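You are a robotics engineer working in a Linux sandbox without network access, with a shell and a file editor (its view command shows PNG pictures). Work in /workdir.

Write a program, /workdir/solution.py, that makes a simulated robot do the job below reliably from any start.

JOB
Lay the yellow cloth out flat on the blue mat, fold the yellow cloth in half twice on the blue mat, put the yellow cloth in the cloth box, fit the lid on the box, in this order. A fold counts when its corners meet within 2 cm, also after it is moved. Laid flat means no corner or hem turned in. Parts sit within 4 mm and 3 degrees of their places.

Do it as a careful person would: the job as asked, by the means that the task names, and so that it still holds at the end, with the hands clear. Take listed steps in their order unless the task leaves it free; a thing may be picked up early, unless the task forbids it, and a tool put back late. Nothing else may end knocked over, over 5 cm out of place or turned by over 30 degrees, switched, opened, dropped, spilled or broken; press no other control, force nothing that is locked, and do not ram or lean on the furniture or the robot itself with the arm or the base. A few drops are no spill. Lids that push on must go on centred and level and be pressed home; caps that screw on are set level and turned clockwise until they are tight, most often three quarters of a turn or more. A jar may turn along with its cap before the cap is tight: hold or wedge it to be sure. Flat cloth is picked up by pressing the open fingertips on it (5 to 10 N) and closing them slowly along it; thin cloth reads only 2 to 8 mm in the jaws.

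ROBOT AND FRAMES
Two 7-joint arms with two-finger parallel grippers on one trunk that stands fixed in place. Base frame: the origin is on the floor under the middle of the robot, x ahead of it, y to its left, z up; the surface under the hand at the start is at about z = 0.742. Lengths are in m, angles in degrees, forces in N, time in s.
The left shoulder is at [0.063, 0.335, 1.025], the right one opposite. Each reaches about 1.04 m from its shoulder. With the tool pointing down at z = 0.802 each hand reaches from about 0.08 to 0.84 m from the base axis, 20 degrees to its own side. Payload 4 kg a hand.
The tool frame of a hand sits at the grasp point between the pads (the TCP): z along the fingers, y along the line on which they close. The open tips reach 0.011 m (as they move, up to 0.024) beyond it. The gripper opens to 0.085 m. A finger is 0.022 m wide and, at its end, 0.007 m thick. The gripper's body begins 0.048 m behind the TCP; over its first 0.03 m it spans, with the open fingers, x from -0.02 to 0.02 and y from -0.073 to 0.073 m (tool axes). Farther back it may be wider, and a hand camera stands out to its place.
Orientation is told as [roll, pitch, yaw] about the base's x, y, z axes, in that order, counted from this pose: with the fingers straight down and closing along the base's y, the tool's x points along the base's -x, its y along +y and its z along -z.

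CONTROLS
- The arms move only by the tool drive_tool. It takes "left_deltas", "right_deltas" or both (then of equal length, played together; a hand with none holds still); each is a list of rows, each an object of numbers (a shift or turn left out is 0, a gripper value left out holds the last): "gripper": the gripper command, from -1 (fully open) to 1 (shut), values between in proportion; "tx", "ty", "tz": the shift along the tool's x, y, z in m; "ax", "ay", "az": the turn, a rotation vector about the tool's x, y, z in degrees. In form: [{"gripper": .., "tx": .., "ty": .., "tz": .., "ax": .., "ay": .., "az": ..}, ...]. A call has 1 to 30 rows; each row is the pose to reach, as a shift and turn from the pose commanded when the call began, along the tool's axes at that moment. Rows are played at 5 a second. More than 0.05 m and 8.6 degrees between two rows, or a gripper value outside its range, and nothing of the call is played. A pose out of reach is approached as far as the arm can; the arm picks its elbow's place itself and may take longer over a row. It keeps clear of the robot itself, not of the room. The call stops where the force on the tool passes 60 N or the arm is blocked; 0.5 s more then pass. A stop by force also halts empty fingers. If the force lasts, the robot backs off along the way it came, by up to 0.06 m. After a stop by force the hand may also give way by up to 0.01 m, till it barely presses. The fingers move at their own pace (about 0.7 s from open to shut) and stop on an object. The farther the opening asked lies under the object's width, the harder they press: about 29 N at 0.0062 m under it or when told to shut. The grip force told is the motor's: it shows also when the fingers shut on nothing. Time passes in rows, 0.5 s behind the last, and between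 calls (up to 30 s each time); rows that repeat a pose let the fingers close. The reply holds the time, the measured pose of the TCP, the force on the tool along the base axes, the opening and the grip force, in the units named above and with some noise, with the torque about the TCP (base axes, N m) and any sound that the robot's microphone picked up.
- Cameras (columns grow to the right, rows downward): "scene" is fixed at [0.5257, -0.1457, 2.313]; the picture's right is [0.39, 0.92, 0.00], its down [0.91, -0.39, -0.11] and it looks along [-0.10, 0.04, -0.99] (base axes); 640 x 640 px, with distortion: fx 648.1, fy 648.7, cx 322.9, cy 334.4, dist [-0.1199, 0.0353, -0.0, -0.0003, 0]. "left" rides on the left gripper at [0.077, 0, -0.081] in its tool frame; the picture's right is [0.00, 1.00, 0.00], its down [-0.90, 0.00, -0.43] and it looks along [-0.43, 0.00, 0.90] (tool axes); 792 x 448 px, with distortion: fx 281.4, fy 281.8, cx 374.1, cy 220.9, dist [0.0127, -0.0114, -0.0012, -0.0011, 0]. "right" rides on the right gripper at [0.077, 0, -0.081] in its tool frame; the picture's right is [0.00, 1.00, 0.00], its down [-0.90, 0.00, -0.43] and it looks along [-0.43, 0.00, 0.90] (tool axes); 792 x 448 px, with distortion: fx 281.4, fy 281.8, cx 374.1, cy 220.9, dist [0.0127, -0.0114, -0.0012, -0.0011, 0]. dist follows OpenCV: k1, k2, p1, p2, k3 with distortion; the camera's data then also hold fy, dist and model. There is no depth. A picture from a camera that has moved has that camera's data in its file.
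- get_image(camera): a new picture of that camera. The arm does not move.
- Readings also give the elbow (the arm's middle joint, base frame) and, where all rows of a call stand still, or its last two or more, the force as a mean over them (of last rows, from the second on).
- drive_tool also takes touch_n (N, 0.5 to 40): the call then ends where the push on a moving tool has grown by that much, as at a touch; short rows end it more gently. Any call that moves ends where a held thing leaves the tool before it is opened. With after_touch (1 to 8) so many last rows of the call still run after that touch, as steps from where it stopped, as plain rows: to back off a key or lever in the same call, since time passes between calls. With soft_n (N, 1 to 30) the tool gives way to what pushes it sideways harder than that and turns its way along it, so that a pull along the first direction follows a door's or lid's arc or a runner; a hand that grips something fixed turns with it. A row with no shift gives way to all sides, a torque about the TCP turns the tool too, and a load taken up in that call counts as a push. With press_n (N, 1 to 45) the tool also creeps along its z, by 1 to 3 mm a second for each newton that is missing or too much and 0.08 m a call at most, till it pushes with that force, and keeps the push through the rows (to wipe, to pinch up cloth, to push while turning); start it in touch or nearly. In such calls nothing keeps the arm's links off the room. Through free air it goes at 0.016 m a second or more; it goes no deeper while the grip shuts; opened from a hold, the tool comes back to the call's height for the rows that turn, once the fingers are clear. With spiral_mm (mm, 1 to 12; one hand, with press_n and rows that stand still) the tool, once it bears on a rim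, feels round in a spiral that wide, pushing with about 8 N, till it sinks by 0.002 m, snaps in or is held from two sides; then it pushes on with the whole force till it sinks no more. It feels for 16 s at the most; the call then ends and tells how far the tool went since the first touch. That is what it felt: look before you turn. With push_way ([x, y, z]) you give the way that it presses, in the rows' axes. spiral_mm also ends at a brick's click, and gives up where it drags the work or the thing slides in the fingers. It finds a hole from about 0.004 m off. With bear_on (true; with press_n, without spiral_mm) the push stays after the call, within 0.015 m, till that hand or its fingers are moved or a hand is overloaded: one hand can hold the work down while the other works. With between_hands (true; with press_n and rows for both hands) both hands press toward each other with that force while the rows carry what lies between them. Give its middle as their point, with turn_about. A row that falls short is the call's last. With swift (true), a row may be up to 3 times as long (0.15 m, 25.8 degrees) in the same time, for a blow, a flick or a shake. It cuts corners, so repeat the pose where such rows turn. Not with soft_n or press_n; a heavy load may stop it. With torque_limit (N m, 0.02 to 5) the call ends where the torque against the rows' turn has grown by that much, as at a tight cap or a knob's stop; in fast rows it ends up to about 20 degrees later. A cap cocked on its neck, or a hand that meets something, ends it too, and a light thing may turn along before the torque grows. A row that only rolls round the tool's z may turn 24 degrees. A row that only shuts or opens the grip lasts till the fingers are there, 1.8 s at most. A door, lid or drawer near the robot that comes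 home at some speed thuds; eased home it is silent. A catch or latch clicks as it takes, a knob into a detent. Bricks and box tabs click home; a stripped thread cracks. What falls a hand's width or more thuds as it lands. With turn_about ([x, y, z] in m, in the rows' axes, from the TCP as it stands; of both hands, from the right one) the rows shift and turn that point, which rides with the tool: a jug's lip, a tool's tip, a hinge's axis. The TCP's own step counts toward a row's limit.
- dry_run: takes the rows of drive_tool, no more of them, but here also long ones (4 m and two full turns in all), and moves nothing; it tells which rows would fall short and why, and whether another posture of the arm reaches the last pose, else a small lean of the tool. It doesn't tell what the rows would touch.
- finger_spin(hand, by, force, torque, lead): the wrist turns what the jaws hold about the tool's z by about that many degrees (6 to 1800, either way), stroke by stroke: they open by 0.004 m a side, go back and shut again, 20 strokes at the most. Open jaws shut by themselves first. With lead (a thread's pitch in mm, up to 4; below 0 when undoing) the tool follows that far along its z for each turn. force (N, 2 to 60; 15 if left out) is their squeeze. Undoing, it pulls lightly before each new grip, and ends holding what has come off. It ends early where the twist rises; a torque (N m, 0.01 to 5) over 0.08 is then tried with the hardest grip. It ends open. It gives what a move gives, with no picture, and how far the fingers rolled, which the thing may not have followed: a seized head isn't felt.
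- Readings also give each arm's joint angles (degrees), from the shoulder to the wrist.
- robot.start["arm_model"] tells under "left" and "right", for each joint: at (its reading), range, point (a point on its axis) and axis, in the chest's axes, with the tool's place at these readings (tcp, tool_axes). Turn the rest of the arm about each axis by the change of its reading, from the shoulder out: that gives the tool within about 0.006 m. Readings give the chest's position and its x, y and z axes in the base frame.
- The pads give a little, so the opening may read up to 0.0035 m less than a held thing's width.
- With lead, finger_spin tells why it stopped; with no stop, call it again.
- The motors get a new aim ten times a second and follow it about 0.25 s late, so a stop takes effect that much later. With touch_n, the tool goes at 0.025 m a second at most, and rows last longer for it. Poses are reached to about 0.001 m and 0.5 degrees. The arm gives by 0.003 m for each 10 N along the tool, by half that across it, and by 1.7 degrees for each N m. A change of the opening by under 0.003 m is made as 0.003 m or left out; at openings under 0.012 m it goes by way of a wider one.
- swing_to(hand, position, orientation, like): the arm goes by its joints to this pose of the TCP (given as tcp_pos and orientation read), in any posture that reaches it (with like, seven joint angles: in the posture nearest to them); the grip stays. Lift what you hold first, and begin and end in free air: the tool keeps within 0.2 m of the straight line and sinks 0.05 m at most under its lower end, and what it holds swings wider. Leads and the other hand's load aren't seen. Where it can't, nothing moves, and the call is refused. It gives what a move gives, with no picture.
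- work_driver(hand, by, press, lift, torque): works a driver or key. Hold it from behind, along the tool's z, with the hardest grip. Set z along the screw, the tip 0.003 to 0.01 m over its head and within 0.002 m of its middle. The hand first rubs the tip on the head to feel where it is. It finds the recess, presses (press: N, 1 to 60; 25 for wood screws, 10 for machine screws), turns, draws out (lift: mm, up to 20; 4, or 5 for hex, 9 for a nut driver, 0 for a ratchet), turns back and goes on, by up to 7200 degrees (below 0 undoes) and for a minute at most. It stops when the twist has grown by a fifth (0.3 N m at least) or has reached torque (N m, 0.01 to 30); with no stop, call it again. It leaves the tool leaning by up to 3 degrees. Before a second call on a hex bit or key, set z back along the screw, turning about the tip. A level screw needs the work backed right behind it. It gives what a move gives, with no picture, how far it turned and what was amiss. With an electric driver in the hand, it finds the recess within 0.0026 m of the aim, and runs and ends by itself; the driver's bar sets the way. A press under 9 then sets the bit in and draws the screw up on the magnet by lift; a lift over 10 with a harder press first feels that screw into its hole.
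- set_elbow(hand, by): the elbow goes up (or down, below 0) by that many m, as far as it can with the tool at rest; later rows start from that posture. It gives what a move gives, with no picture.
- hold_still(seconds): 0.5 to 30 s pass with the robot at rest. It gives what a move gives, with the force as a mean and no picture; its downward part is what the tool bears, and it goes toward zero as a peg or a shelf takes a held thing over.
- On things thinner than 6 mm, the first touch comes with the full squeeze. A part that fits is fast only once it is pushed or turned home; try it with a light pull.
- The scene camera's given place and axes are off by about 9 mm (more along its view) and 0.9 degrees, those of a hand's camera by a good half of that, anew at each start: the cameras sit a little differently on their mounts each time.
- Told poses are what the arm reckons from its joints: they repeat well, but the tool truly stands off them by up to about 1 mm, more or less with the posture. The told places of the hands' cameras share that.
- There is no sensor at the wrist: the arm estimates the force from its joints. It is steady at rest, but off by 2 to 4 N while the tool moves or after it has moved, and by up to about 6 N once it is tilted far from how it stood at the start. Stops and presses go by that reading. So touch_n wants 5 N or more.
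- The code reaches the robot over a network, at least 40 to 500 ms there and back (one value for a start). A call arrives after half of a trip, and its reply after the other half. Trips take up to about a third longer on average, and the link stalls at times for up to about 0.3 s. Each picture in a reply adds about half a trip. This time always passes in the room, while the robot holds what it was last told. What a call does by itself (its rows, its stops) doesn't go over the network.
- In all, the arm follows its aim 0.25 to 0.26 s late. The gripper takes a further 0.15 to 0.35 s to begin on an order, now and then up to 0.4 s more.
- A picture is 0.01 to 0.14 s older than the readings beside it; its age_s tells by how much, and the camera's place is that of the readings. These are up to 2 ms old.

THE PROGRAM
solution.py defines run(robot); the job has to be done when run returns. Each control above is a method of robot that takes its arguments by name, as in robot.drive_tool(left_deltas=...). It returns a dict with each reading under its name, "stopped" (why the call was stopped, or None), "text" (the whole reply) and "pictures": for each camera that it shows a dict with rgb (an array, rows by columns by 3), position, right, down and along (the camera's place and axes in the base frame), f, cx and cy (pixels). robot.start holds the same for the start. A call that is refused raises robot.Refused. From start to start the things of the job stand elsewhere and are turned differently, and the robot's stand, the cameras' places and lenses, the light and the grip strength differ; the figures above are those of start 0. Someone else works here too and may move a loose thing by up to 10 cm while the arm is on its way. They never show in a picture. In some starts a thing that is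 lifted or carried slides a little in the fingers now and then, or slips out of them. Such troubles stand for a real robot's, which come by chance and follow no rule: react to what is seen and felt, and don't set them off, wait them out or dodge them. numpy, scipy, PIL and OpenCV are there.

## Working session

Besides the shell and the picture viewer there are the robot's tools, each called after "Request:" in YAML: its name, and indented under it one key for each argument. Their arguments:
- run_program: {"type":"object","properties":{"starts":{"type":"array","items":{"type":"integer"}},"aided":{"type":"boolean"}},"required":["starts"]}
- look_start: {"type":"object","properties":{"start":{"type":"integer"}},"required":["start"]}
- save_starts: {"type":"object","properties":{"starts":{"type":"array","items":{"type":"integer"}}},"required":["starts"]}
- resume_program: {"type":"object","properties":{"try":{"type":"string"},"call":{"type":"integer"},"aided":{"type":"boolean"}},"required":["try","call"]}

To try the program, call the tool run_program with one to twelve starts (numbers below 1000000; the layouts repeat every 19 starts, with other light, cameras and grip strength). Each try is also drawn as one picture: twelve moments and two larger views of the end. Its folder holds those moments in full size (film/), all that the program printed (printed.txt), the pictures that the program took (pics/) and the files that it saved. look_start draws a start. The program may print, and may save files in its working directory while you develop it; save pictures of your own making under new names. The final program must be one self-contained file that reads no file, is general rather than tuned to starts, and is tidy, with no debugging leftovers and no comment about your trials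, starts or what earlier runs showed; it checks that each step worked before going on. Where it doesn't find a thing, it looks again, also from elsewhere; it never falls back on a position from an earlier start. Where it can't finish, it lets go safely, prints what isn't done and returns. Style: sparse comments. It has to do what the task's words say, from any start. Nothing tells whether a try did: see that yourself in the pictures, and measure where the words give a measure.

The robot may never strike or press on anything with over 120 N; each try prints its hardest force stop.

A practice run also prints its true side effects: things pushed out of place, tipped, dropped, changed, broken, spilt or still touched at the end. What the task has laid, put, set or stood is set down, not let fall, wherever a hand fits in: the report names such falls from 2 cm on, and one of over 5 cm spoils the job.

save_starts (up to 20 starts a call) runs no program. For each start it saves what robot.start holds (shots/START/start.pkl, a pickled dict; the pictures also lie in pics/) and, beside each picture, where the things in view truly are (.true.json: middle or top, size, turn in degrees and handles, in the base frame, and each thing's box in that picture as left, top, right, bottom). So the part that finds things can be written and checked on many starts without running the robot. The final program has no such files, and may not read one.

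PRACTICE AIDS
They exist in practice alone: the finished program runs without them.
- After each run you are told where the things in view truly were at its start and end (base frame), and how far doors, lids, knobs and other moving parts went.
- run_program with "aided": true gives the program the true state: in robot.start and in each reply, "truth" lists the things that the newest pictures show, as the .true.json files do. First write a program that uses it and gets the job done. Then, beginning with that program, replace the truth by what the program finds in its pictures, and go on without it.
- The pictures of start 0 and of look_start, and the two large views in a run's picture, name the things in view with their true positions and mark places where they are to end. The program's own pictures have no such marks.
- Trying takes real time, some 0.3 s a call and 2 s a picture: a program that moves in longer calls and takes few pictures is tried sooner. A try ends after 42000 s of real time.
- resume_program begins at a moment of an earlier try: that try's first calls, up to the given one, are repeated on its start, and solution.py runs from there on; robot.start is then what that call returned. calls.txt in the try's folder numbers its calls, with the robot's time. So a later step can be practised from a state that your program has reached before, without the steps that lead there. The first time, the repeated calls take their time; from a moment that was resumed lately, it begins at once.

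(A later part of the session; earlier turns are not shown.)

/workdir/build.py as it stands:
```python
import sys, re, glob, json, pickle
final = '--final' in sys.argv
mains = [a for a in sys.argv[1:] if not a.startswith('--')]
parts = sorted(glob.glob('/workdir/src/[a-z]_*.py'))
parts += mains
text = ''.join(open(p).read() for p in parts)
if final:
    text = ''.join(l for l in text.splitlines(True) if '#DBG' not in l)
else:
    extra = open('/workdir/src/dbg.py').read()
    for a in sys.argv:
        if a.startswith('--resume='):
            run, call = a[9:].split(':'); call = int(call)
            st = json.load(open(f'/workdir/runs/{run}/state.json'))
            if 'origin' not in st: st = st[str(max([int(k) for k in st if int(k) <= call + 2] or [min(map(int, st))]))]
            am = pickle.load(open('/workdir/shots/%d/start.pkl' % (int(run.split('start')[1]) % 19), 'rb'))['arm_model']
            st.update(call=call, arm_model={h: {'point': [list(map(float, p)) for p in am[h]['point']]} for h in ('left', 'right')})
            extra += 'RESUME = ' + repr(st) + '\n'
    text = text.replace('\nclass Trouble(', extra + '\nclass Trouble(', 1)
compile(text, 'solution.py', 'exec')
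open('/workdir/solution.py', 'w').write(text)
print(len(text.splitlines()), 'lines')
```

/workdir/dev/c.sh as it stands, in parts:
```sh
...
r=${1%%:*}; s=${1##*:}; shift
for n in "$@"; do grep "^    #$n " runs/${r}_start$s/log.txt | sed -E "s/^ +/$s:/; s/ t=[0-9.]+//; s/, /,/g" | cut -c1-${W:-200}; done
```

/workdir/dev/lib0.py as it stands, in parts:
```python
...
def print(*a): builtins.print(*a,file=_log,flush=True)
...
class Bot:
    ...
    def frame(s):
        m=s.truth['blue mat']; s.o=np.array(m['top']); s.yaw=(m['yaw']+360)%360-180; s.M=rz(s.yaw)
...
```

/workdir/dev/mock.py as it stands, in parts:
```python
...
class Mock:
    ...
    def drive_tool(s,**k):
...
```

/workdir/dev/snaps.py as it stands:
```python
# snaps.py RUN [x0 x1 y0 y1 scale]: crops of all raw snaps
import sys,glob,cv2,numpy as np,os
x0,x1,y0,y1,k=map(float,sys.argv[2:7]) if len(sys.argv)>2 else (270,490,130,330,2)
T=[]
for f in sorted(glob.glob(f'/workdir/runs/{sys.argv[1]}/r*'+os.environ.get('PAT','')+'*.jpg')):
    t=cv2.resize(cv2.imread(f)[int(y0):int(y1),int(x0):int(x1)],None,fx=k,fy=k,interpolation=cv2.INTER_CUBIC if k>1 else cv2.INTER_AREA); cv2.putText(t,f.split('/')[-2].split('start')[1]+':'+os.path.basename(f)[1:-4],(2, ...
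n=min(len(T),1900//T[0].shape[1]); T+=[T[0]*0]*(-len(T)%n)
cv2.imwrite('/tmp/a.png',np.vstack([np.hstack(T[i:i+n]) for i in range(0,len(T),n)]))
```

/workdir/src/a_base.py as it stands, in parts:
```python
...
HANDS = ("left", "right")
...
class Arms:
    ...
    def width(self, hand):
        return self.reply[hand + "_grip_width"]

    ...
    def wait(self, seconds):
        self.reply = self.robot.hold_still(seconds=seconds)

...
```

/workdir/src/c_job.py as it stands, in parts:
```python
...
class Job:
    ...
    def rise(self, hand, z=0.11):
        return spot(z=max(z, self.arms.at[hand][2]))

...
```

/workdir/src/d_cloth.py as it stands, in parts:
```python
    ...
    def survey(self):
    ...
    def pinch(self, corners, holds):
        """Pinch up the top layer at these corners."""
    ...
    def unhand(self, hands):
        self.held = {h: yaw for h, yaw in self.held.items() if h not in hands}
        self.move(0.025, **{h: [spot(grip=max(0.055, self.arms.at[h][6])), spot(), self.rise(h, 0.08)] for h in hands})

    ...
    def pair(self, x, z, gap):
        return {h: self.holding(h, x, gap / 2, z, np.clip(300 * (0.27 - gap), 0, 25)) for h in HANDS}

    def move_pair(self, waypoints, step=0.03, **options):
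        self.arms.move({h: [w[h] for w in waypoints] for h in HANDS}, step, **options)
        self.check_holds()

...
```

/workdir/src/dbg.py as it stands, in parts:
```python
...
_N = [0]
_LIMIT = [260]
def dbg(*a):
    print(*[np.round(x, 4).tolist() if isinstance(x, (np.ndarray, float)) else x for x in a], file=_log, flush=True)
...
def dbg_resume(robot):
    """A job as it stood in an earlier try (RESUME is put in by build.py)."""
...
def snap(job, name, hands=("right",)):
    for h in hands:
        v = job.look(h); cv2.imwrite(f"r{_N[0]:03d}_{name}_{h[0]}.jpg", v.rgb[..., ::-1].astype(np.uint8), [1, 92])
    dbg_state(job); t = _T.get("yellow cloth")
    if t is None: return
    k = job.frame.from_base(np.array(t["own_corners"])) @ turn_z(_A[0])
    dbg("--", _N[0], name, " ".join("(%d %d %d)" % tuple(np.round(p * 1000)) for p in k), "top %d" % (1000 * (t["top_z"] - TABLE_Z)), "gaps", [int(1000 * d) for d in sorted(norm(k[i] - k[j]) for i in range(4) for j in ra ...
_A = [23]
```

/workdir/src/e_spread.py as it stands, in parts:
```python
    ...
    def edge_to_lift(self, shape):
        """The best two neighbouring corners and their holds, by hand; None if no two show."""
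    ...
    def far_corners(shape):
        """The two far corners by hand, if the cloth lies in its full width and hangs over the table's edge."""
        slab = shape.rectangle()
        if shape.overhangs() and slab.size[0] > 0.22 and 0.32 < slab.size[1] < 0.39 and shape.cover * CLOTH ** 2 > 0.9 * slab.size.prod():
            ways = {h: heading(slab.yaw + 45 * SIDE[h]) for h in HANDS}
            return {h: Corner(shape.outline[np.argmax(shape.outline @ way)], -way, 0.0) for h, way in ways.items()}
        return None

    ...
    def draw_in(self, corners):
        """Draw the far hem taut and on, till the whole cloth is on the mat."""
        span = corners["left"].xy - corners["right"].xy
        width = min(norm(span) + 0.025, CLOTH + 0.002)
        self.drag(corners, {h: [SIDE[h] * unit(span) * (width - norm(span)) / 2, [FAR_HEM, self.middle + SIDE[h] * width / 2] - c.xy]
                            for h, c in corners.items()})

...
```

View /tmp/a.png

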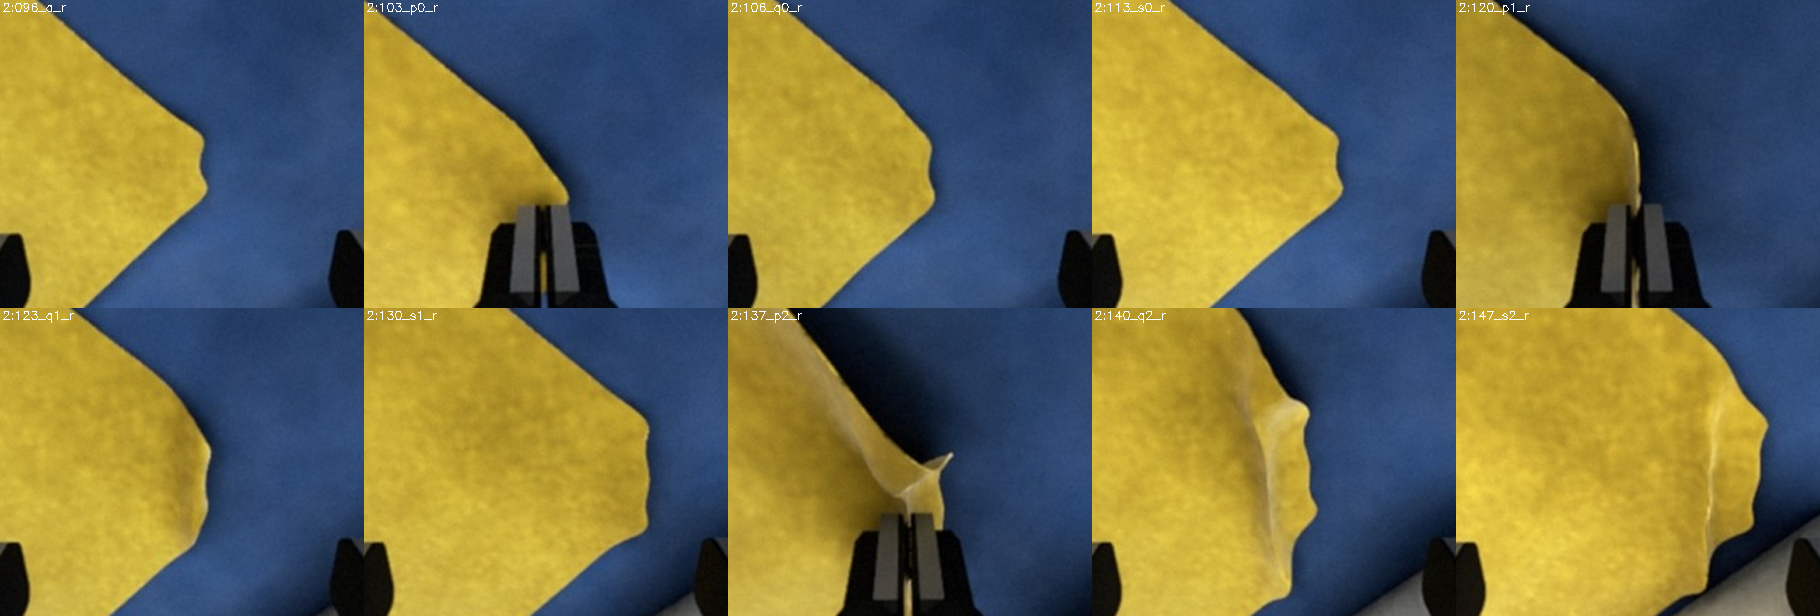

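```bash
cd /workdir && cat > dev/x16.py <<'EOF'

def run(robot):
    job = dbg_resume(robot); arms = job.arms; _LIMIT[0] = _N[0] + 150; _A[0] = 0
    try:
        job.draw_in(job.far_corners(job.survey()))
        job.pinch(*job.edge_to_lift(job.survey()))
        self = job
        self.move_pair([{h: self.rise(h, 0.1) for h in HANDS}, self.pair(-0.05, 0.37, 0.25)])
        self.move_pair([self.pair(-0.05, 0.37, 0.42)], 0.004, touch_n=5)
        gap = self.gap() - 0.005
        arms.wait(1); snap(job, "h0", HANDS)
        arms.wait(6); snap(job, "h1")
        def shake(rows):
            d = {}
            for h in HANDS:
                ax = arms.aim[h][1]
                d[h + "_deltas"] = [dict(zip(("tx", "ty", "tz"), map(float, ax.T @ job.frame.axes @ [x, 0, z]))) for x, z in rows]
            arms.reply = job.robot.drive_tool(**d, swift=True); dbg("shake", arms.reply["stopped"], arms.reply["clock"], arms.width("left"), arms.width("right"))
        shake([(0.04, 0), (-0.04, 0)] * 3 + [(0, 0)] * 8); snap(job, "h2")
        shake([(0.07, 0), (-0.07, 0)] * 3 + [(0, 0)] * 8); snap(job, "h3")
        shake([(0.07, 0), (0.07, 0), (-0.07, 0), (-0.07, 0)] * 2 + [(0, 0)] * 8); snap(job, "h4")
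        path = ((0.14, 0.36), (0.14, 0.35), (-0.15, 0.08), (-0.19, 0.025))
        self.move_pair([self.pair(x, z, gap) for x, z in path], 0.025)
        snap(job, "l", HANDS)
        job.unhand(HANDS); job.survey()
    except Exception:
        dbg(_tb.format_exc()); print(_tb.format_exc()[-60:])
EOF
python3 build.py dev/x16.py --resume=035_start2:92
```

```text
1487 lines
```

Request:
resume_program:
  try: "035_start2"
  call: 92
  aided: true

```text
start 2: the program ran to its end; ended at 221 s after 41 calls; force stops 0; side effects: none; picture: runs/039_start2/film.png
truly, at the start (base frame, m): yellow cloth middle [0.472, -0.063, 0.759], its own corners [[0.447, -0.051, 0.743], [0.395, -0.132, 0.749], [0.512, -0.124, 0.743], [0.536, 0.07, 0.743]], 26% lying open; blue mat top [0.538, -0.014, 0.742], turned 179.0 degrees; cloth box top [0.487, -0.358, 0.746], turned -91.0 degrees; box lid middle [0.523, 0.3, 0.761], turned -30.0 degrees; cloth box middle [0.487, -0.358, 0.764], turned -91.0 degrees
truly, at the end (base frame, m): yellow cloth middle [0.447, 0.031, 0.743], its own corners [[0.611, 0.204, 0.743], [0.588, -0.136, 0.743], [0.338, -0.143, 0.744], [0.34, 0.206, 0.75]], 76% lying open; blue mat top [0.538, -0.014, 0.742], turned 179.0 degrees; cloth box top [0.487, -0.358, 0.746], turned -91.0 degrees; box lid middle [0.465, 0.418, 0.761], turned -1.0 degrees; cloth box middle [0.487, -0.358, 0.764], turned -91.0 degrees
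```

```bash
cd /workdir && grep -E "^--|shake|Trace|Error|TRUE cloth|survey" runs/039_start2/log.txt | cut -c1-170; python3 dev/snaps.py 039_start2 0 792 0 448 0.6
```

```text
[95] survey cover 0.605 rect 0.236x0.351 yaw 3 misfit 0.029 corners [([-0.047, 0.236], -125, 0.88), ([-0.008, -0.098], 156, 0.6), ([-0.236, -0.116], 62, 0.49), ([-0.236, 
  TRUE cloth [[-0.045, 0.237, 0.001], [-0.022, -0.101, 0.001], [-0.294, -0.112, -0.097], [-0.29, 0.161, -0.132]] open 0.64 top 0.015 gaps []
[104] survey cover 0.990 rect 0.357x0.355 yaw 1 misfit 0.013 corners [([-0.208, -0.138], 47, 0.83), ([0.136, 0.212], -137, 0.83), ([-0.218, 0.204], -41, 0.78), ([0.128, -
  TRUE cloth [[0.138, 0.217, 0.001], [0.13, -0.125, 0.001], [-0.21, -0.139, 0.001], [-0.216, 0.207, 0.008]] open 0.98 top 0.012 gaps []
-- 118 h0 (-38 211 72) (-70 -118 88) (-55 -136 340) (-69 213 345) top 385 gaps []
-- 120 h1 (-38 211 72) (-70 -118 88) (-55 -136 340) (-69 213 345) top 385 gaps []
shake None 197.2 0.0021 0.0021
-- 122 h2 (-33 211 72) (-68 -115 88) (-55 -136 340) (-67 214 344) top 385 gaps []
shake None 202.9 0.0021 0.0021
-- 124 h3 (5 210 77) (-27 -118 88) (-54 -136 340) (-67 214 343) top 385 gaps []
shake None 208.2 0.0021 0.0021
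-- 126 h4 (-23 213 73) (-56 -110 87) (-54 -136 339) (-66 214 344) top 385 gaps []
-- 129 l (70 218 1) (51 -122 1) (-201 -136 1) (-207 218 2) top 41 gaps []
[133] survey cover 0.753 rect 0.269x0.356 yaw -0 misfit 0.011 corners [([-0.198, -0.134], 47, 0.88), ([0.068, 0.214], -140, 0.86), ([-0.2, 0.218], -41, 0.77), ([0.056, -0
  TRUE cloth [[0.07, 0.218, 0.001], [0.051, -0.122, 0.001], [-0.199, -0.133, 0.002], [-0.201, 0.216, 0.008]] open 0.76 top 0.013 gaps []
```

View /tmp/a.png

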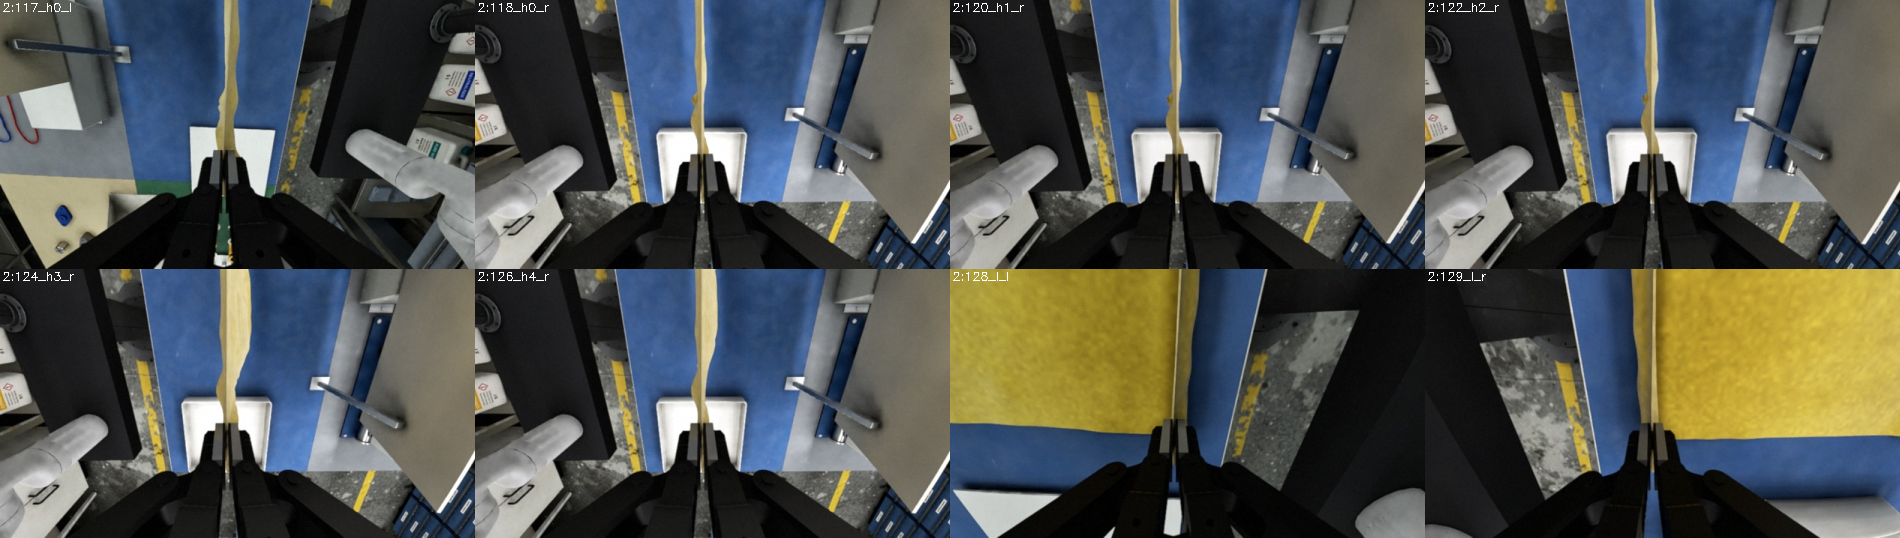

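```bash
cd /workdir && N=3 R=40 S=150 python3 dev/corner.py 035 0:1 1:1 2:1:50:999 3:1 4:1 5:1 6:1 7:1 8:1 9:1 10:1 11:1 2>&1 | tail -3; ls runs | grep 035
```

```text
    L=open(f'/workdir/runs/{run}_start{s}/log.txt').read().split('\n'); T=[]
      ~~~~^^^^^^^^^^^^^^^^^^^^^^^^^^^^^^^^^^^^^^^^^
FileNotFoundError: [Errno 2] No such file or directory: '/workdir/runs/035_start1/log.txt'
035_start0
035_start10
035_start12
035_start14
035_start16
035_start2
035_start3
035_start5
035_start6
035_start7
035_start8
035_start9
```

View /tmp/a.png

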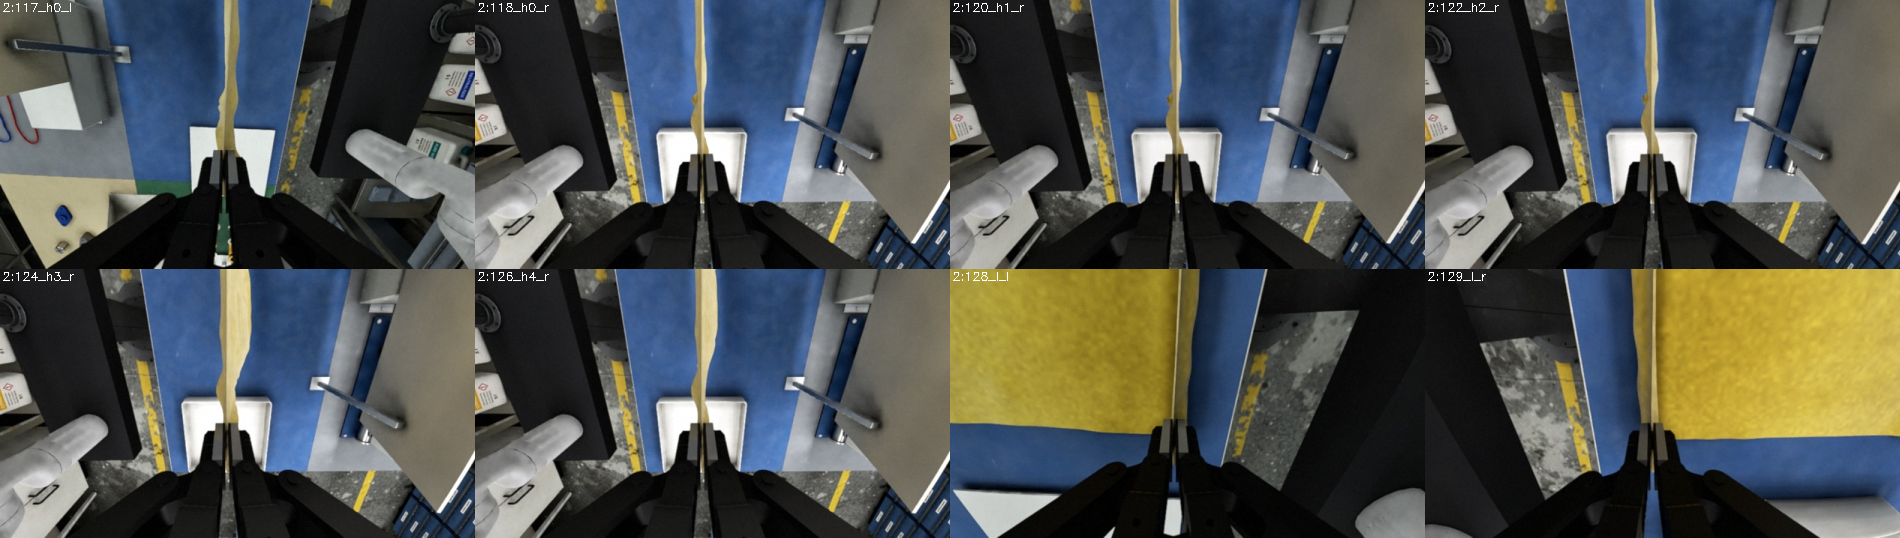

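```bash
cd /workdir && N=3 R=40 S=150 python3 dev/corner.py 035 0:1 2:1:50:999 3:1 5:1 6:1 7:1 8:1 9:1 10:1 12:1 14:1 16:1 0:1:95:200 0:1:148:210 2>&1 | tail -3
```

```text
(no output)
```

View /tmp/a.png

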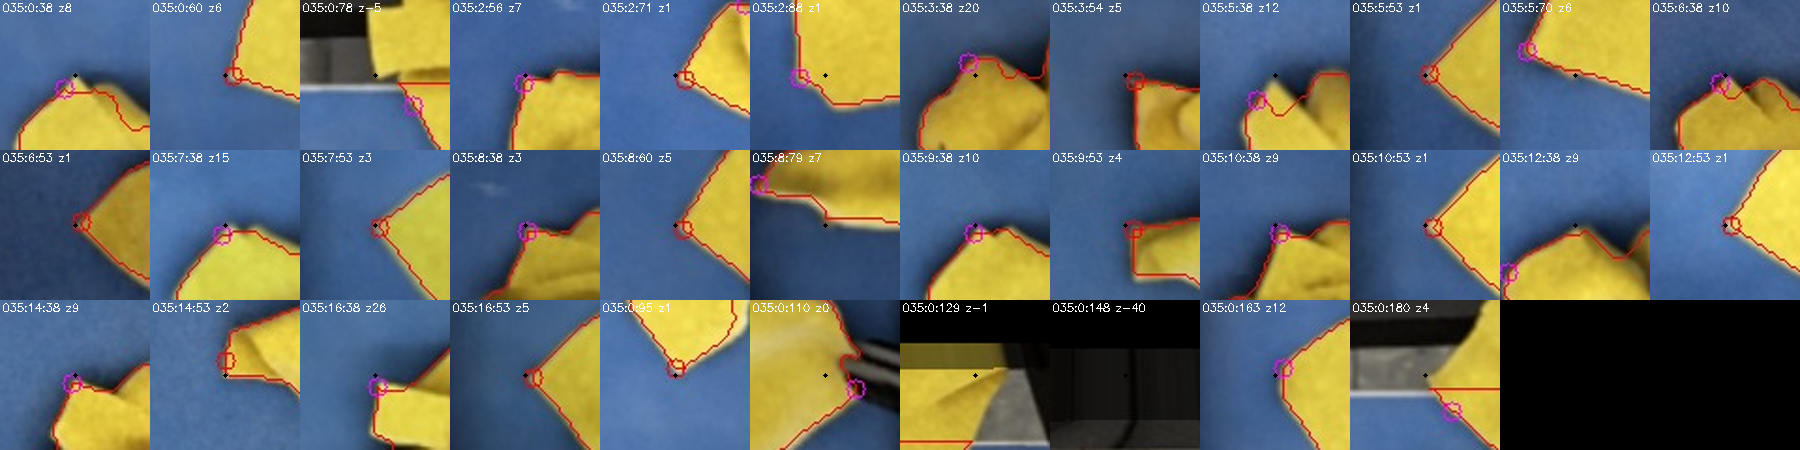

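```bash
cd /workdir && cat dev/pick.py; cat dev/grabs.py | head -30; python3 dev/pick.py 300 035 0:60 2:71 3:54 5:53 6:53 7:53 8:60 9:53 10:53 12:53 14:53 16:53; for s in 0 2 3 5 6 7 8 9 10 12 14 16; do echo $s $(grep -E "^pick|^gap" runs/035_start$s/log.txt | head -2 | cut -c1-34); done
```

```text
# pick.py HEIGHT RUN start:call,call ... : survey maps of chosen calls
import sys,glob,cv2,numpy as np,os
h=int(sys.argv[1]); W=int(os.environ.get('W',1900)); T=[]; run=None
for a in sys.argv[2:]:
    if ':' not in a: run=a; continue
    s,cs=a.split(':')
    for c in cs.split(','):
        for f in sorted(glob.glob(f'/workdir/runs/{run}_start{s}/[mr]{int(c):03d}_*.jpg')):
            im=cv2.imread(f)
            if os.path.basename(f)[0]=='m': im=im[:,:660][30:500,100:600]
            else: im=im[:,100:650]
            t=cv2.resize(im,(int(h*im.shape[1]/im.shape[0]),h),interpolation=cv2.INTER_AREA)
            lab=f'{s}:'+os.path.basename(f)[1:-4]
            cv2.putText(t,lab,(2,11),0,0.4,(0,0,0),3); cv2.putText(t,lab,(2,11),0,0.4,(255,255,255),1); T.append(t)
rows=[[]]
for t in T:
    if sum(x.shape[1] for x in rows[-1])+t.shape[1]>W: rows.append([])
    rows[-1].append(t)
rows=[np.hstack(r) for r in rows]; W=max(r.shape[1] for r in rows)
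cv2.imwrite('/tmp/a.png',np.vstack([np.pad(r,((0,0),(0,W-r.shape[1]),(0,0))) for r in rows]))
# grabs.py RUNNO starts...: for each pinch: nearest true corner (index, distance mm, height), width/force
import sys,glob,re,numpy as np
for s in sys.argv[2:]:
    o=[]; last={}; k=None
    for l in open(f'/workdir/runs/{sys.argv[1]}_start{s}/log.txt'):
        if l.startswith('  TRUE cloth ['): k=np.array(eval(re.search(r'\[\[.*\]\]',l)[0]))*1000
        m=re.match(r'\[(\d+)\] survey cover (\S+)',l)
        if m: o.append(f'[{m[1]}]{m[2][2:4]}')
        m=re.match(r'\s+#(\d+) t=\S+ (\w) (\[.*?\]) .* w ([\d.]+) ([\d.]+) q',l)
        if not m: continue
        h,w,F=m[2],float(m[4]),float(m[5]); p=last.get(h,[1,1])
        if p[0]>0.02 and p[1]<0.013 and w<0.013 and k is not None and eval(m[3])[2]<0.03:
            d=np.linalg.norm(k[:,:2]-np.array(eval(m[3]))[:2]*1000,axis=1); o.append(f"{h}{d.argmin()}d{d.min():.0f}:{w*1000:.1f}/{F:.0f}")
        last[h]=[p[1],w]
    print(s,' '.join(o))
0 pick [0.0065, 0.012] 0.7787 Hold(y gap 0.2957 {'left': np.float64(45.
2 pick [0.0545, 0.072] 0.5126 Hold(y gap 0.1977 {'left': np.float64(45.
3 pick [-0.1415, 0.048] 0.5225 Hold( gap 0.2647 {'left': np.float64(45.
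5 pick [-0.1115, 0.054] 0.2123 Hold( gap 0.2292 {'left': np.float64(45.
6 pick [-0.0835, -0.042] 0.7676 Hold gap 0.3227 {'left': np.float64(45.
7 pick [0.0505, -0.07] 0.3918 Hold(y gap 0.3564 {'left': np.float64(45.
8 pick [-0.1735, -0.01] 0.5706 Hold( pick [0.0125, -0.048] 0.3718 Hold(
9 pick [-0.1555, 0.056] 0.304 Hold(y gap 0.2501 {'left': np.float64(45.
10 pick [-0.1535, -0.066] 0.3808 Hold gap 0.3696 {'left': np.float64(45.
12 pick [-0.1395, 0.01] 0.3794 Hold(y gap 0.3047 {'left': np.float64(45.
14 pick [-0.1835, 0.008] 0.3205 Hold( gap 0.3395 {'left': np.float64(45.
16 pick [-0.1295, -0.026] 0.2981 Hold gap 0.3473 {'left': np.float64(45.
```

View /tmp/a.png

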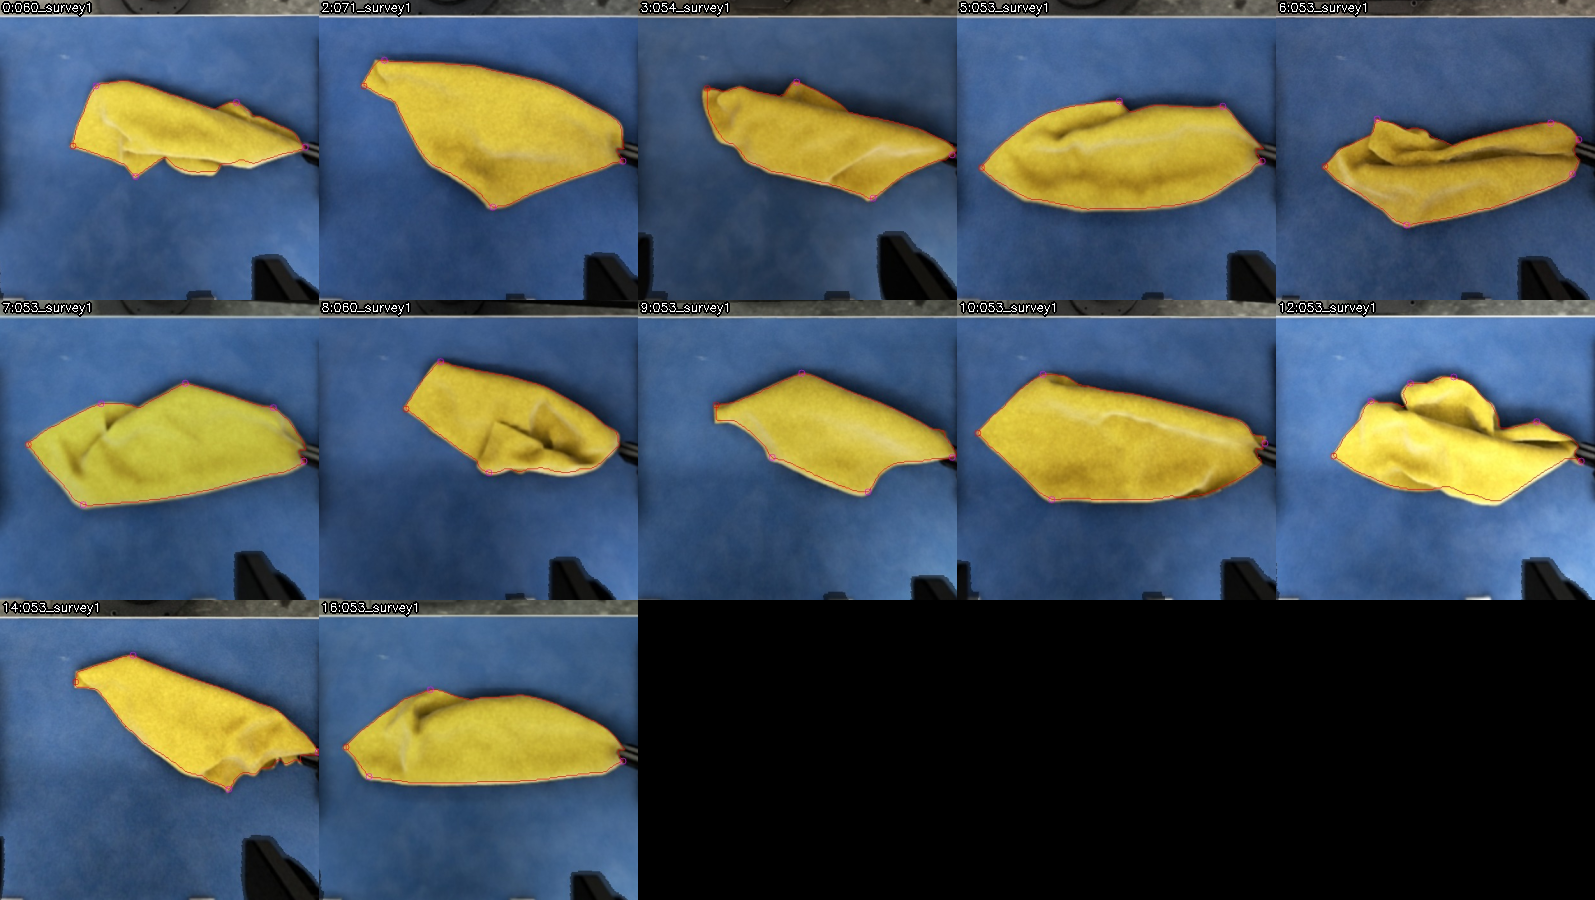

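```bash
cd /workdir && for s in 0 2 5 8; do echo == $s; awk '/STEP the second/{f=1} f{print} /hang/{if(f)exit}' runs/035_start$s/log.txt | grep -E " r \[|^edge|GRIP|ENDS" | grep -vE "0\.0[2-9][0-9]*\] err|0\.[1-9][0-9]*\] err" | sed -E 's/ q .*//; s/t=[0-9.]+ //; s/err [0-9.]+ yaw [-0-9]+ //; s/^ +//' | cut -c1-90; done
```

```text
== 0
edge left [-0.0112, 0.1796, -0.1813]
edge right [-0.0001, 0.178, -0.1774]
#231 r [-0.108, 0.0354, 0.0136] F [-0.2, -0.7, 0.7] w 0.0408 0.1
#232 r [-0.1075, 0.0353, -0.0006] F [-1.0, -1.5, 1.8] w 0.0408 0.7
== 2
edge left [-0.0097, 0.1845, -0.1835]
edge right [-0.0016, 0.1805, -0.1824]
#126 r [-0.1166, 0.0232, 0.0148] F [-0.5, 0.1, 2.9] w 0.0412 0.0
#127 r [-0.1157, 0.0228, -0.0004] F [1.0, 0.7, 2.7] w 0.0412 0.2
== 5
edge left [-0.0055, 0.1793, -0.1795]
edge right [-0.001, 0.1804, -0.1792]
#121 r [-0.1124, 0.015, 0.0136] F [-2.0, 0.3, 0.7] w 0.0408 0.1
#122 r [-0.112, 0.0157, -0.0004] F [-0.1, 0.0, 2.7] w 0.0411 0.3
== 8
edge left [-0.0125, 0.1791, -0.1828]
edge right [-0.0021, 0.1802, -0.1824]
#169 r [-0.0962, 0.026, 0.0148] F [0.8, -0.3, 1.5] w 0.0409 0.1
#170 r [-0.0964, 0.0263, -0.0004] F [0.1, -0.1, 3.0] w 0.0409 0.4
```

```bash
cd /workdir && python3 - <<'EOF'
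import glob,cv2,numpy as np,os
T=[]
for s in (0,2,5,8):
    fs=sorted(glob.glob(f'runs/035_start{s}/r*.jpg'))
    i=[k for k,f in enumerate(fs) if 'bare' in f][0]
    for f in fs[i:i+2]:
        t=cv2.resize(cv2.imread(f)[130:330,250:500],None,fx=1.8,fy=1.8,interpolation=cv2.INTER_CUBIC); cv2.putText(t,f'{s}:'+os.path.basename(f)[1:-4],(2,11),0,0.4,(255,255,255),1); T.append(t)
cv2.imwrite('/tmp/a.png',np.vstack([np.hstack(T[0::2]),np.hstack(T[1::2])]))
EOF
```

```text
(no output)
```

View /tmp/a.png

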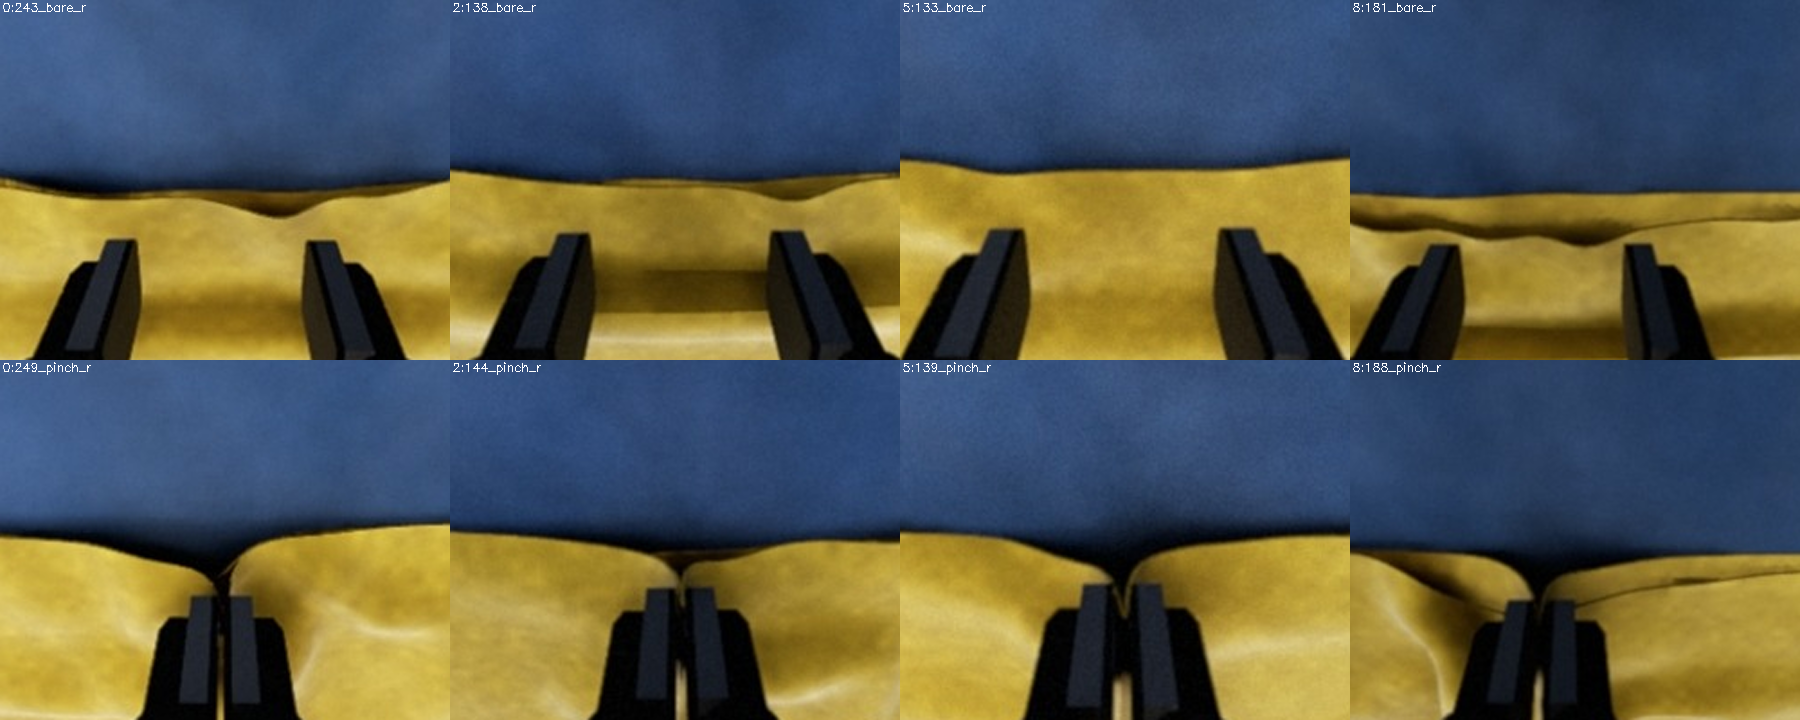

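```bash
cd /workdir && for s in 0 2 5 8; do echo == $s; awk '/STEP the second/{f=1} f{print} /^-- [0-9]+ hang/{if(f)exit}' runs/035_start$s/log.txt | grep -E " r \[|^edge r|GRIP|ENDS|^--" | grep -vE "0\.0[1-9][0-9]*\] err|0\.[1-9][0-9]*\] err" | sed -E 's/ q .*//; s/t=[0-9.]+ //; s/err [0-9.]+ yaw [-0-9]+ //; s/^ +//' | cut -c1-110; done; ls dev; grep -l "fold_again\|bare" dev/x*.py
```

```text
== 0
edge right [-0.0001, 0.178, -0.1774]
#232 r [-0.1075, 0.0353, -0.0006] F [-1.0, -1.5, 1.8] w 0.0408 0.7
#233 r [-0.0944, 0.0386, 0.0096] F [-0.9, -2.3, 0.4] w 0.0408 0.2
edge right [-0.0096, 0.176, -0.1768]
#238 r [-0.0989, 0.0379, -0.0007] F [0.6, -0.7, 1.0] w 0.0408 0.3
edge right [-0.0083, 0.1757, -0.1754]
-- 243 bare (-103 229 1) (-92 -107 3) (-109 -113 8) (-111 224 1) top 16 gaps [9, 18]
#246 r [-0.0918, 0.0393, 0.0014] F [-0.8, -0.8, 2.1] w 0.0408 0.2
#247 r [-0.0921, 0.0391, 0.003] F [-0.3, -0.5, 4.4] w 0.0011 28.7
GRIP 0 l:1.9/29 r:1.1/29
-- 249 pinch (-101 221 2) (-87 -102 5) (-104 -104 8) (-109 208 1) top 30 gaps [15, 17]
ENDS left 0.168 0.172
ENDS right 0.165 0.169
-- 253 hang (0 138 1) (15 89 9) (-88 150 14) (-86 180 14) top 199 gaps [30, 52, 89, 96]
== 2
edge right [-0.0016, 0.1805, -0.1824]
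#127 r [-0.1157, 0.0228, -0.0004] F [1.0, 0.7, 2.7] w 0.0412 0.2
#128 r [-0.1046, 0.0279, 0.0085] F [-0.1, -0.6, 1.2] w 0.0412 0.1
edge right [-0.0075, 0.1806, -0.1803]
#133 r [-0.1105, 0.0255, -0.0004] F [-0.3, -0.1, 2.7] w 0.0412 0.1
#134 r [-0.0984, 0.0293, 0.0096] F [1.1, 0.6, 1.0] w 0.0412 0.1
edge right [-0.0087, 0.1798, -0.1801]
-- 138 bare (-100 243 1) (-92 -98 6) (-112 -105 11) (-108 234 10) top 15 gaps [14, 21]
#141 r [-0.1037, 0.0276, 0.0019] F [0.2, 0.4, 3.5] w 0.0412 0.6
#142 r [-0.1045, 0.0286, 0.0034] F [1.0, 3.0, 5.5] w 0.0021 32.7
GRIP 0 l:1.6/30 r:2.1/33
-- 144 pinch (-95 233 1) (-86 -95 7) (-104 -95 7) (-98 220 10) top 34 gaps [16, 18]
ENDS left 0.17 0.172
ENDS right 0.168 0.173
-- 148 hang (-26 144 1) (6 111 11) (-89 160 23) (-94 191 28) top 198 gaps [31, 47, 69, 87, 108]
== 5
edge right [-0.001, 0.1804, -0.1792]
#122 r [-0.112, 0.0157, -0.0004] F [-0.1, 0.0, 2.7] w 0.0411 0.3
#123 r [-0.1003, 0.021, 0.0097] F [-0.8, 1.0, -0.3] w 0.0408 0.0
edge right [-0.0084, 0.1771, -0.1776]
#128 r [-0.1052, 0.0188, -0.0004] F [-1.3, -0.8, 1.4] w 0.0411 0.1
#129 r [-0.0939, 0.0247, 0.0096] F [-0.5, 0.3, -1.3] w 0.0408 0.1
edge right [-0.0078, 0.1759, -0.1763]
-- 133 bare (-104 237 1) (-105 -110 1) (-105 -109 5) (-105 233 3) top 13 gaps [3, 4]
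#136 r [-0.0998, 0.0219, 0.0013] F [0.5, 0.8, -0.5] w 0.0411 0.0
#137 r [-0.099, 0.0224, 0.0032] F [0.6, 0.5, 3.9] w 0.0033 26.0
GRIP 0 l:1.5/25 r:3.3/26
-- 139 pinch (-97 224 1) (-99 -99 1) (-100 -96 5) (-96 221 3) top 38 gaps [4, 5]
ENDS left 0.164 0.161
ENDS right 0.164 0.166
-- 143 hang (-97 174 20) (-92 168 20) (-93 141 29) (-92 186 28) top 203 gaps [8, 15, 19, 28, 34, 45]
== 8
edge right [-0.0021, 0.1802, -0.1824]
#170 r [-0.0964, 0.0263, -0.0004] F [0.1, -0.1, 3.0] w 0.0409 0.4
#171 r [-0.0848, 0.0297, 0.0096] F [0.2, 0.4, -0.5] w 0.0409 0.0
edge right [-0.0085, 0.1799, -0.1809]
#176 r [-0.0901, 0.0284, -0.0003] F [0.6, -0.2, 2.3] w 0.0409 0.5
#177 r [-0.0778, 0.0321, 0.0095] F [-0.4, -0.4, 0.0] w 0.0409 0.0
edge right [-0.0016, 0.1786, -0.1799]
-- 181 bare (-94 -117 2) (-91 -119 1) (-86 238 5) (-90 224 2) top 16 gaps [4, 14]
#184 r [-0.0894, 0.0293, 0.0006] F [0.3, -0.4, 2.7] w 0.0409 0.1
#185 r [-0.0899, 0.0298, 0.0022] F [0.9, -0.6, 5.6] w 0.0035 20.6
GRIP 0 l:2.1/8 r:3.5/21
GRIP 1 l:2.1/21
-- 188 pinch (-92 -102 2) (-92 -104 1) (-88 218 5) (-89 202 2) top 33 gaps [1, 16]
ENDS left 0.167 0.165
ENDS right 0.162 0.163
-- 192 hang (-64 133 13) (-72 156 21) (-83 166 19) (-83 162 40) top 199 gaps [15, 21, 22, 26, 39, 44]
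arm.py
c.sh
c_job_old.py
clear.py
corner.py
e1.py
e2.py
e3.py
e4.py
e5.py
e6.py
ev.sh
folds.py
geo.py
grabs.py
kin.py
l2.sh
lg.sh
lib0.py
maps.py
mock.py
mont.py
off.py
pick.py
plan.py
posture.py
raw.py
seq.py
sides.py
sm.sh
snaps.py
src_v1
src_v2
x1.py
x10.py
x11.py
x12.py
x13.py
x14.py
x15.py
x16.py
x2.py
x3.py
x4.py
x5.py
x6.py
x7.py
x8.py
x9.py
x9_m3.py
zoom.py
dev/x12.py
dev/x8.py
```

```bash
cd /workdir && sed -n '/def fold_once/,/def stow/p' dev/src_v2/f_fold.py | grep -v DBG | cut -c1-170; ls dev/src_v1; cat dev/x8.py | cut -c1-170| head -40; cat dev/folds.py | head -20; for r in 030 031 032 033 034; do echo $r; python3 dev/folds.py $r 2>/dev/null | cut -c1-230 | head -12; done
```

```text
    def fold_once(self, slab):
        """Halve the cloth and leave it askew, so that the arms pass each other at the second fold."""
        outs = {h: heading(slab.yaw + 90 * SIDE[h]) for h in HANDS}
        edges = {h: slab.centre + out * slab.size[1] / 2 for h, out in outs.items()}
        self.travel({h: spot(edges[h] - FROM_HEM * outs[h], 0.09, slab.yaw + 90 * SIDE[h], PINCH, (0, 0)) for h in HANDS})
        self.move(**{h: spot(self.edge_under(h, edges[h], outs[h]) - FROM_HEM * outs[h] - 0.003 * heading(slab.yaw), 0.04) for h in HANDS})
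        self.pinch_ridge()
        centre = np.array([self.near + 0.19, self.middle + 0.01])
        askew = np.clip(self.bearing_from_shoulder("left", centre + [0.02, 0.14]) + 40, 10, 35)
        self.fold(centre, heading(askew))

    def bare_lower_layer(self, hem, out):
        """Push the upper layer back from the open edge. Returns the middle of the lower layer's hem."""
        for _ in range(3):
            self.move(right=spot(hem - 0.013 * out, 0.03))
            self.touch(["right"])
            self.move(0.004, right=[spot(z=self.arms.at["right"][2] - 0.0012), spot(), spot(hem - 0.026 * out), spot(), spot(z=0.01)])
            self.move(right=spot(z=0.08))
            before, hem = hem, self.edge_under("right", hem, out)
            if (before - hem) @ out < 0.004:
                return hem
        raise Trouble("the two layers do not lie edge on edge")

    def fold_again(self, slab):
        """Fold across the first crease. At the open edge the fingers bear on the lower layer, which brings the upper one along."""
        out = heading(slab.yaw)
        crease, hem = (slab.centre + side * out * slab.size[0] / 2 for side in (1, -1))
        self.travel({"left": spot(crease - FROM_HEM * out, 0.08, slab.yaw + 180, 0.055, 4 * out),
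                     "right": spot(hem + 0.013 * out, 0.08, slab.yaw, 0.055, (0, 0))})
        crease = self.edge_under("left", crease, out)
        hem = self.bare_lower_layer(self.edge_under("right", hem, -out), -out)
        aside = 0.002 * across(out)
        self.move(0.025, left=spot(crease - FROM_HEM * out + aside, 0.025), right=spot(hem + 0.0127 * out + aside, 0.016, tilt=-14 * out))
        self.pinch_ridge()
        ends = np.array([[hem + inside * out + way * across(out) for inside in np.linspace(0.015, 0.045, 9)] for way in (0.166, -0.166)])
        if is_yellow(self.look("right").sample(at_height(ends, 0.002))[0]).mean(1).max() > 0.5:
            self.release()
            raise Trouble("the lower layer has not come along")
        self.fold(slab.centre - 0.05 * across(out), -across(out))

    def stow(self, slab):
a_base.py
b_shape.py
c_job.py
d_cloth.py
dbg.py
f_fold.py

def run(robot):
    job = dbg_resume(robot); arms = job.arms
    try:
        job.fold_once(job.survey().rectangle())
        job.fold_again(job.survey().rectangle())
        job.survey()
    except Exception:
        dbg(_tb.format_exc()); print(_tb.format_exc()[-60:])
# folds.py RUNNO: true corners before and after each fold, in the axes of the outline, mm
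import sys,glob,re,numpy as np
for f in sorted(glob.glob(f'/workdir/runs/{sys.argv[1]}*/log.txt'),key=lambda f:int(re.search(r'start(\d+)',f)[1])):
    L=open(f).read().split('\n'); on=False; prev=''; tag=f.split('/')[-2].split('start')[1]; W={}
    for i,l in enumerate(L):
        m=re.match(r'\s+#(\d+) t=\S+ (\w) .* w ([\d.]+) ([\d.]+) q',l)
        if m: W[m[2]]='%.1f/%.0f'%(float(m[3])*1000,float(m[4]))
        m=re.match(r'\[(\d+)\] (survey|boxed) cover (\S+) rect (\S+)x(\S+) yaw (\S+) misfit (\S+)',l)
        if m and 'TRUE cloth' in L[i+1]:
            k=np.array(eval(re.search(r'\[\[.*\]\]',L[i+1])[0])); a=np.radians(float(m[6])); R=np.array([[np.cos(a),-np.sin(a)],[np.sin(a),np.cos(a)]])
            k[:,:2]=k[:,:2]@R
            prev=f"[{m[1]}] {m[4][2:]}x{m[5][2:]}@{m[6]} "+' '.join('(%d %d %d)'%tuple(p*1000) for p in k)+' '+L[i+1][L[i+1].find('top'):].replace(', ',',')
            if on: print('    ->',prev); on=False
        elif re.match('STEP (the|put)',l): on=True; head=f'{tag} {l[9:15]}'+(' '+prev if 'first' in l else '')
        elif on and l.startswith('TROUBLE') and head: on=False
        elif on and re.match(r'-- \d+ (%s)|TROUBLE|MISS'%(sys.argv[2] if len(sys.argv)>2 else 'pinch|hang|gather'),l):
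            if head: print(head); head=''
            print('      ',re.sub(' gaps.*','',l)[:100],W['l'],W['r'])
030
031
032
033
034
0 first  [144] 346x356@0 (-208 -133 1) (140 -137 1) (141 217 1) (-209 220 1) top 0.009 gaps []
       -- 154 pinch (-220 -57 1) (71 -174 1) (201 157 1) (-96 275 1) top 30 1.9/28 1.9/27
       -- 156 hang (-181 -127 35) (-184 -114 5) (-173 240 24) (-175 227 25) top 199 1.9/28 1.9/27
    -> [161] 186x363@9 (-96 -129 1) (-125 -117 1) (-108 239 2) (-114 224 1) top 0.014 gaps [15,32]
0 second
       -- 179 pinch (-98 -101 1) (-127 -85 1) (-92 226 2) (-98 204 2) top 39 2.4/29 2.4/28
       TROUBLE the lower layer has not come along 54.8/0 55.1/0
    -> [194] 187x319@6 (-90 -108 1) (-121 -94 1) (-105 222 2) (-109 202 2) top 0.033 gaps [20,32]
4 first  [133] 346x354@-2 (-224 200 1) (-214 -141 1) (113 -149 1) (111 205 1) top 0.013 gaps []
       -- 143 pinch (-118 276 3) (-242 -44 1) (22 -174 1) (168 152 1) top 29 2.0/26 2.0/29
       -- 145 hang (-187 232 7) (-182 -109 45) (-189 -106 30) (-193 245 39) top 198 2.0/26 2.0/29
    -> [150] 191x361@20 (-125 236 5) (-101 -108 1) (-108 -107 1) (-90 250 1) top 0.016 gaps [7,37]
```

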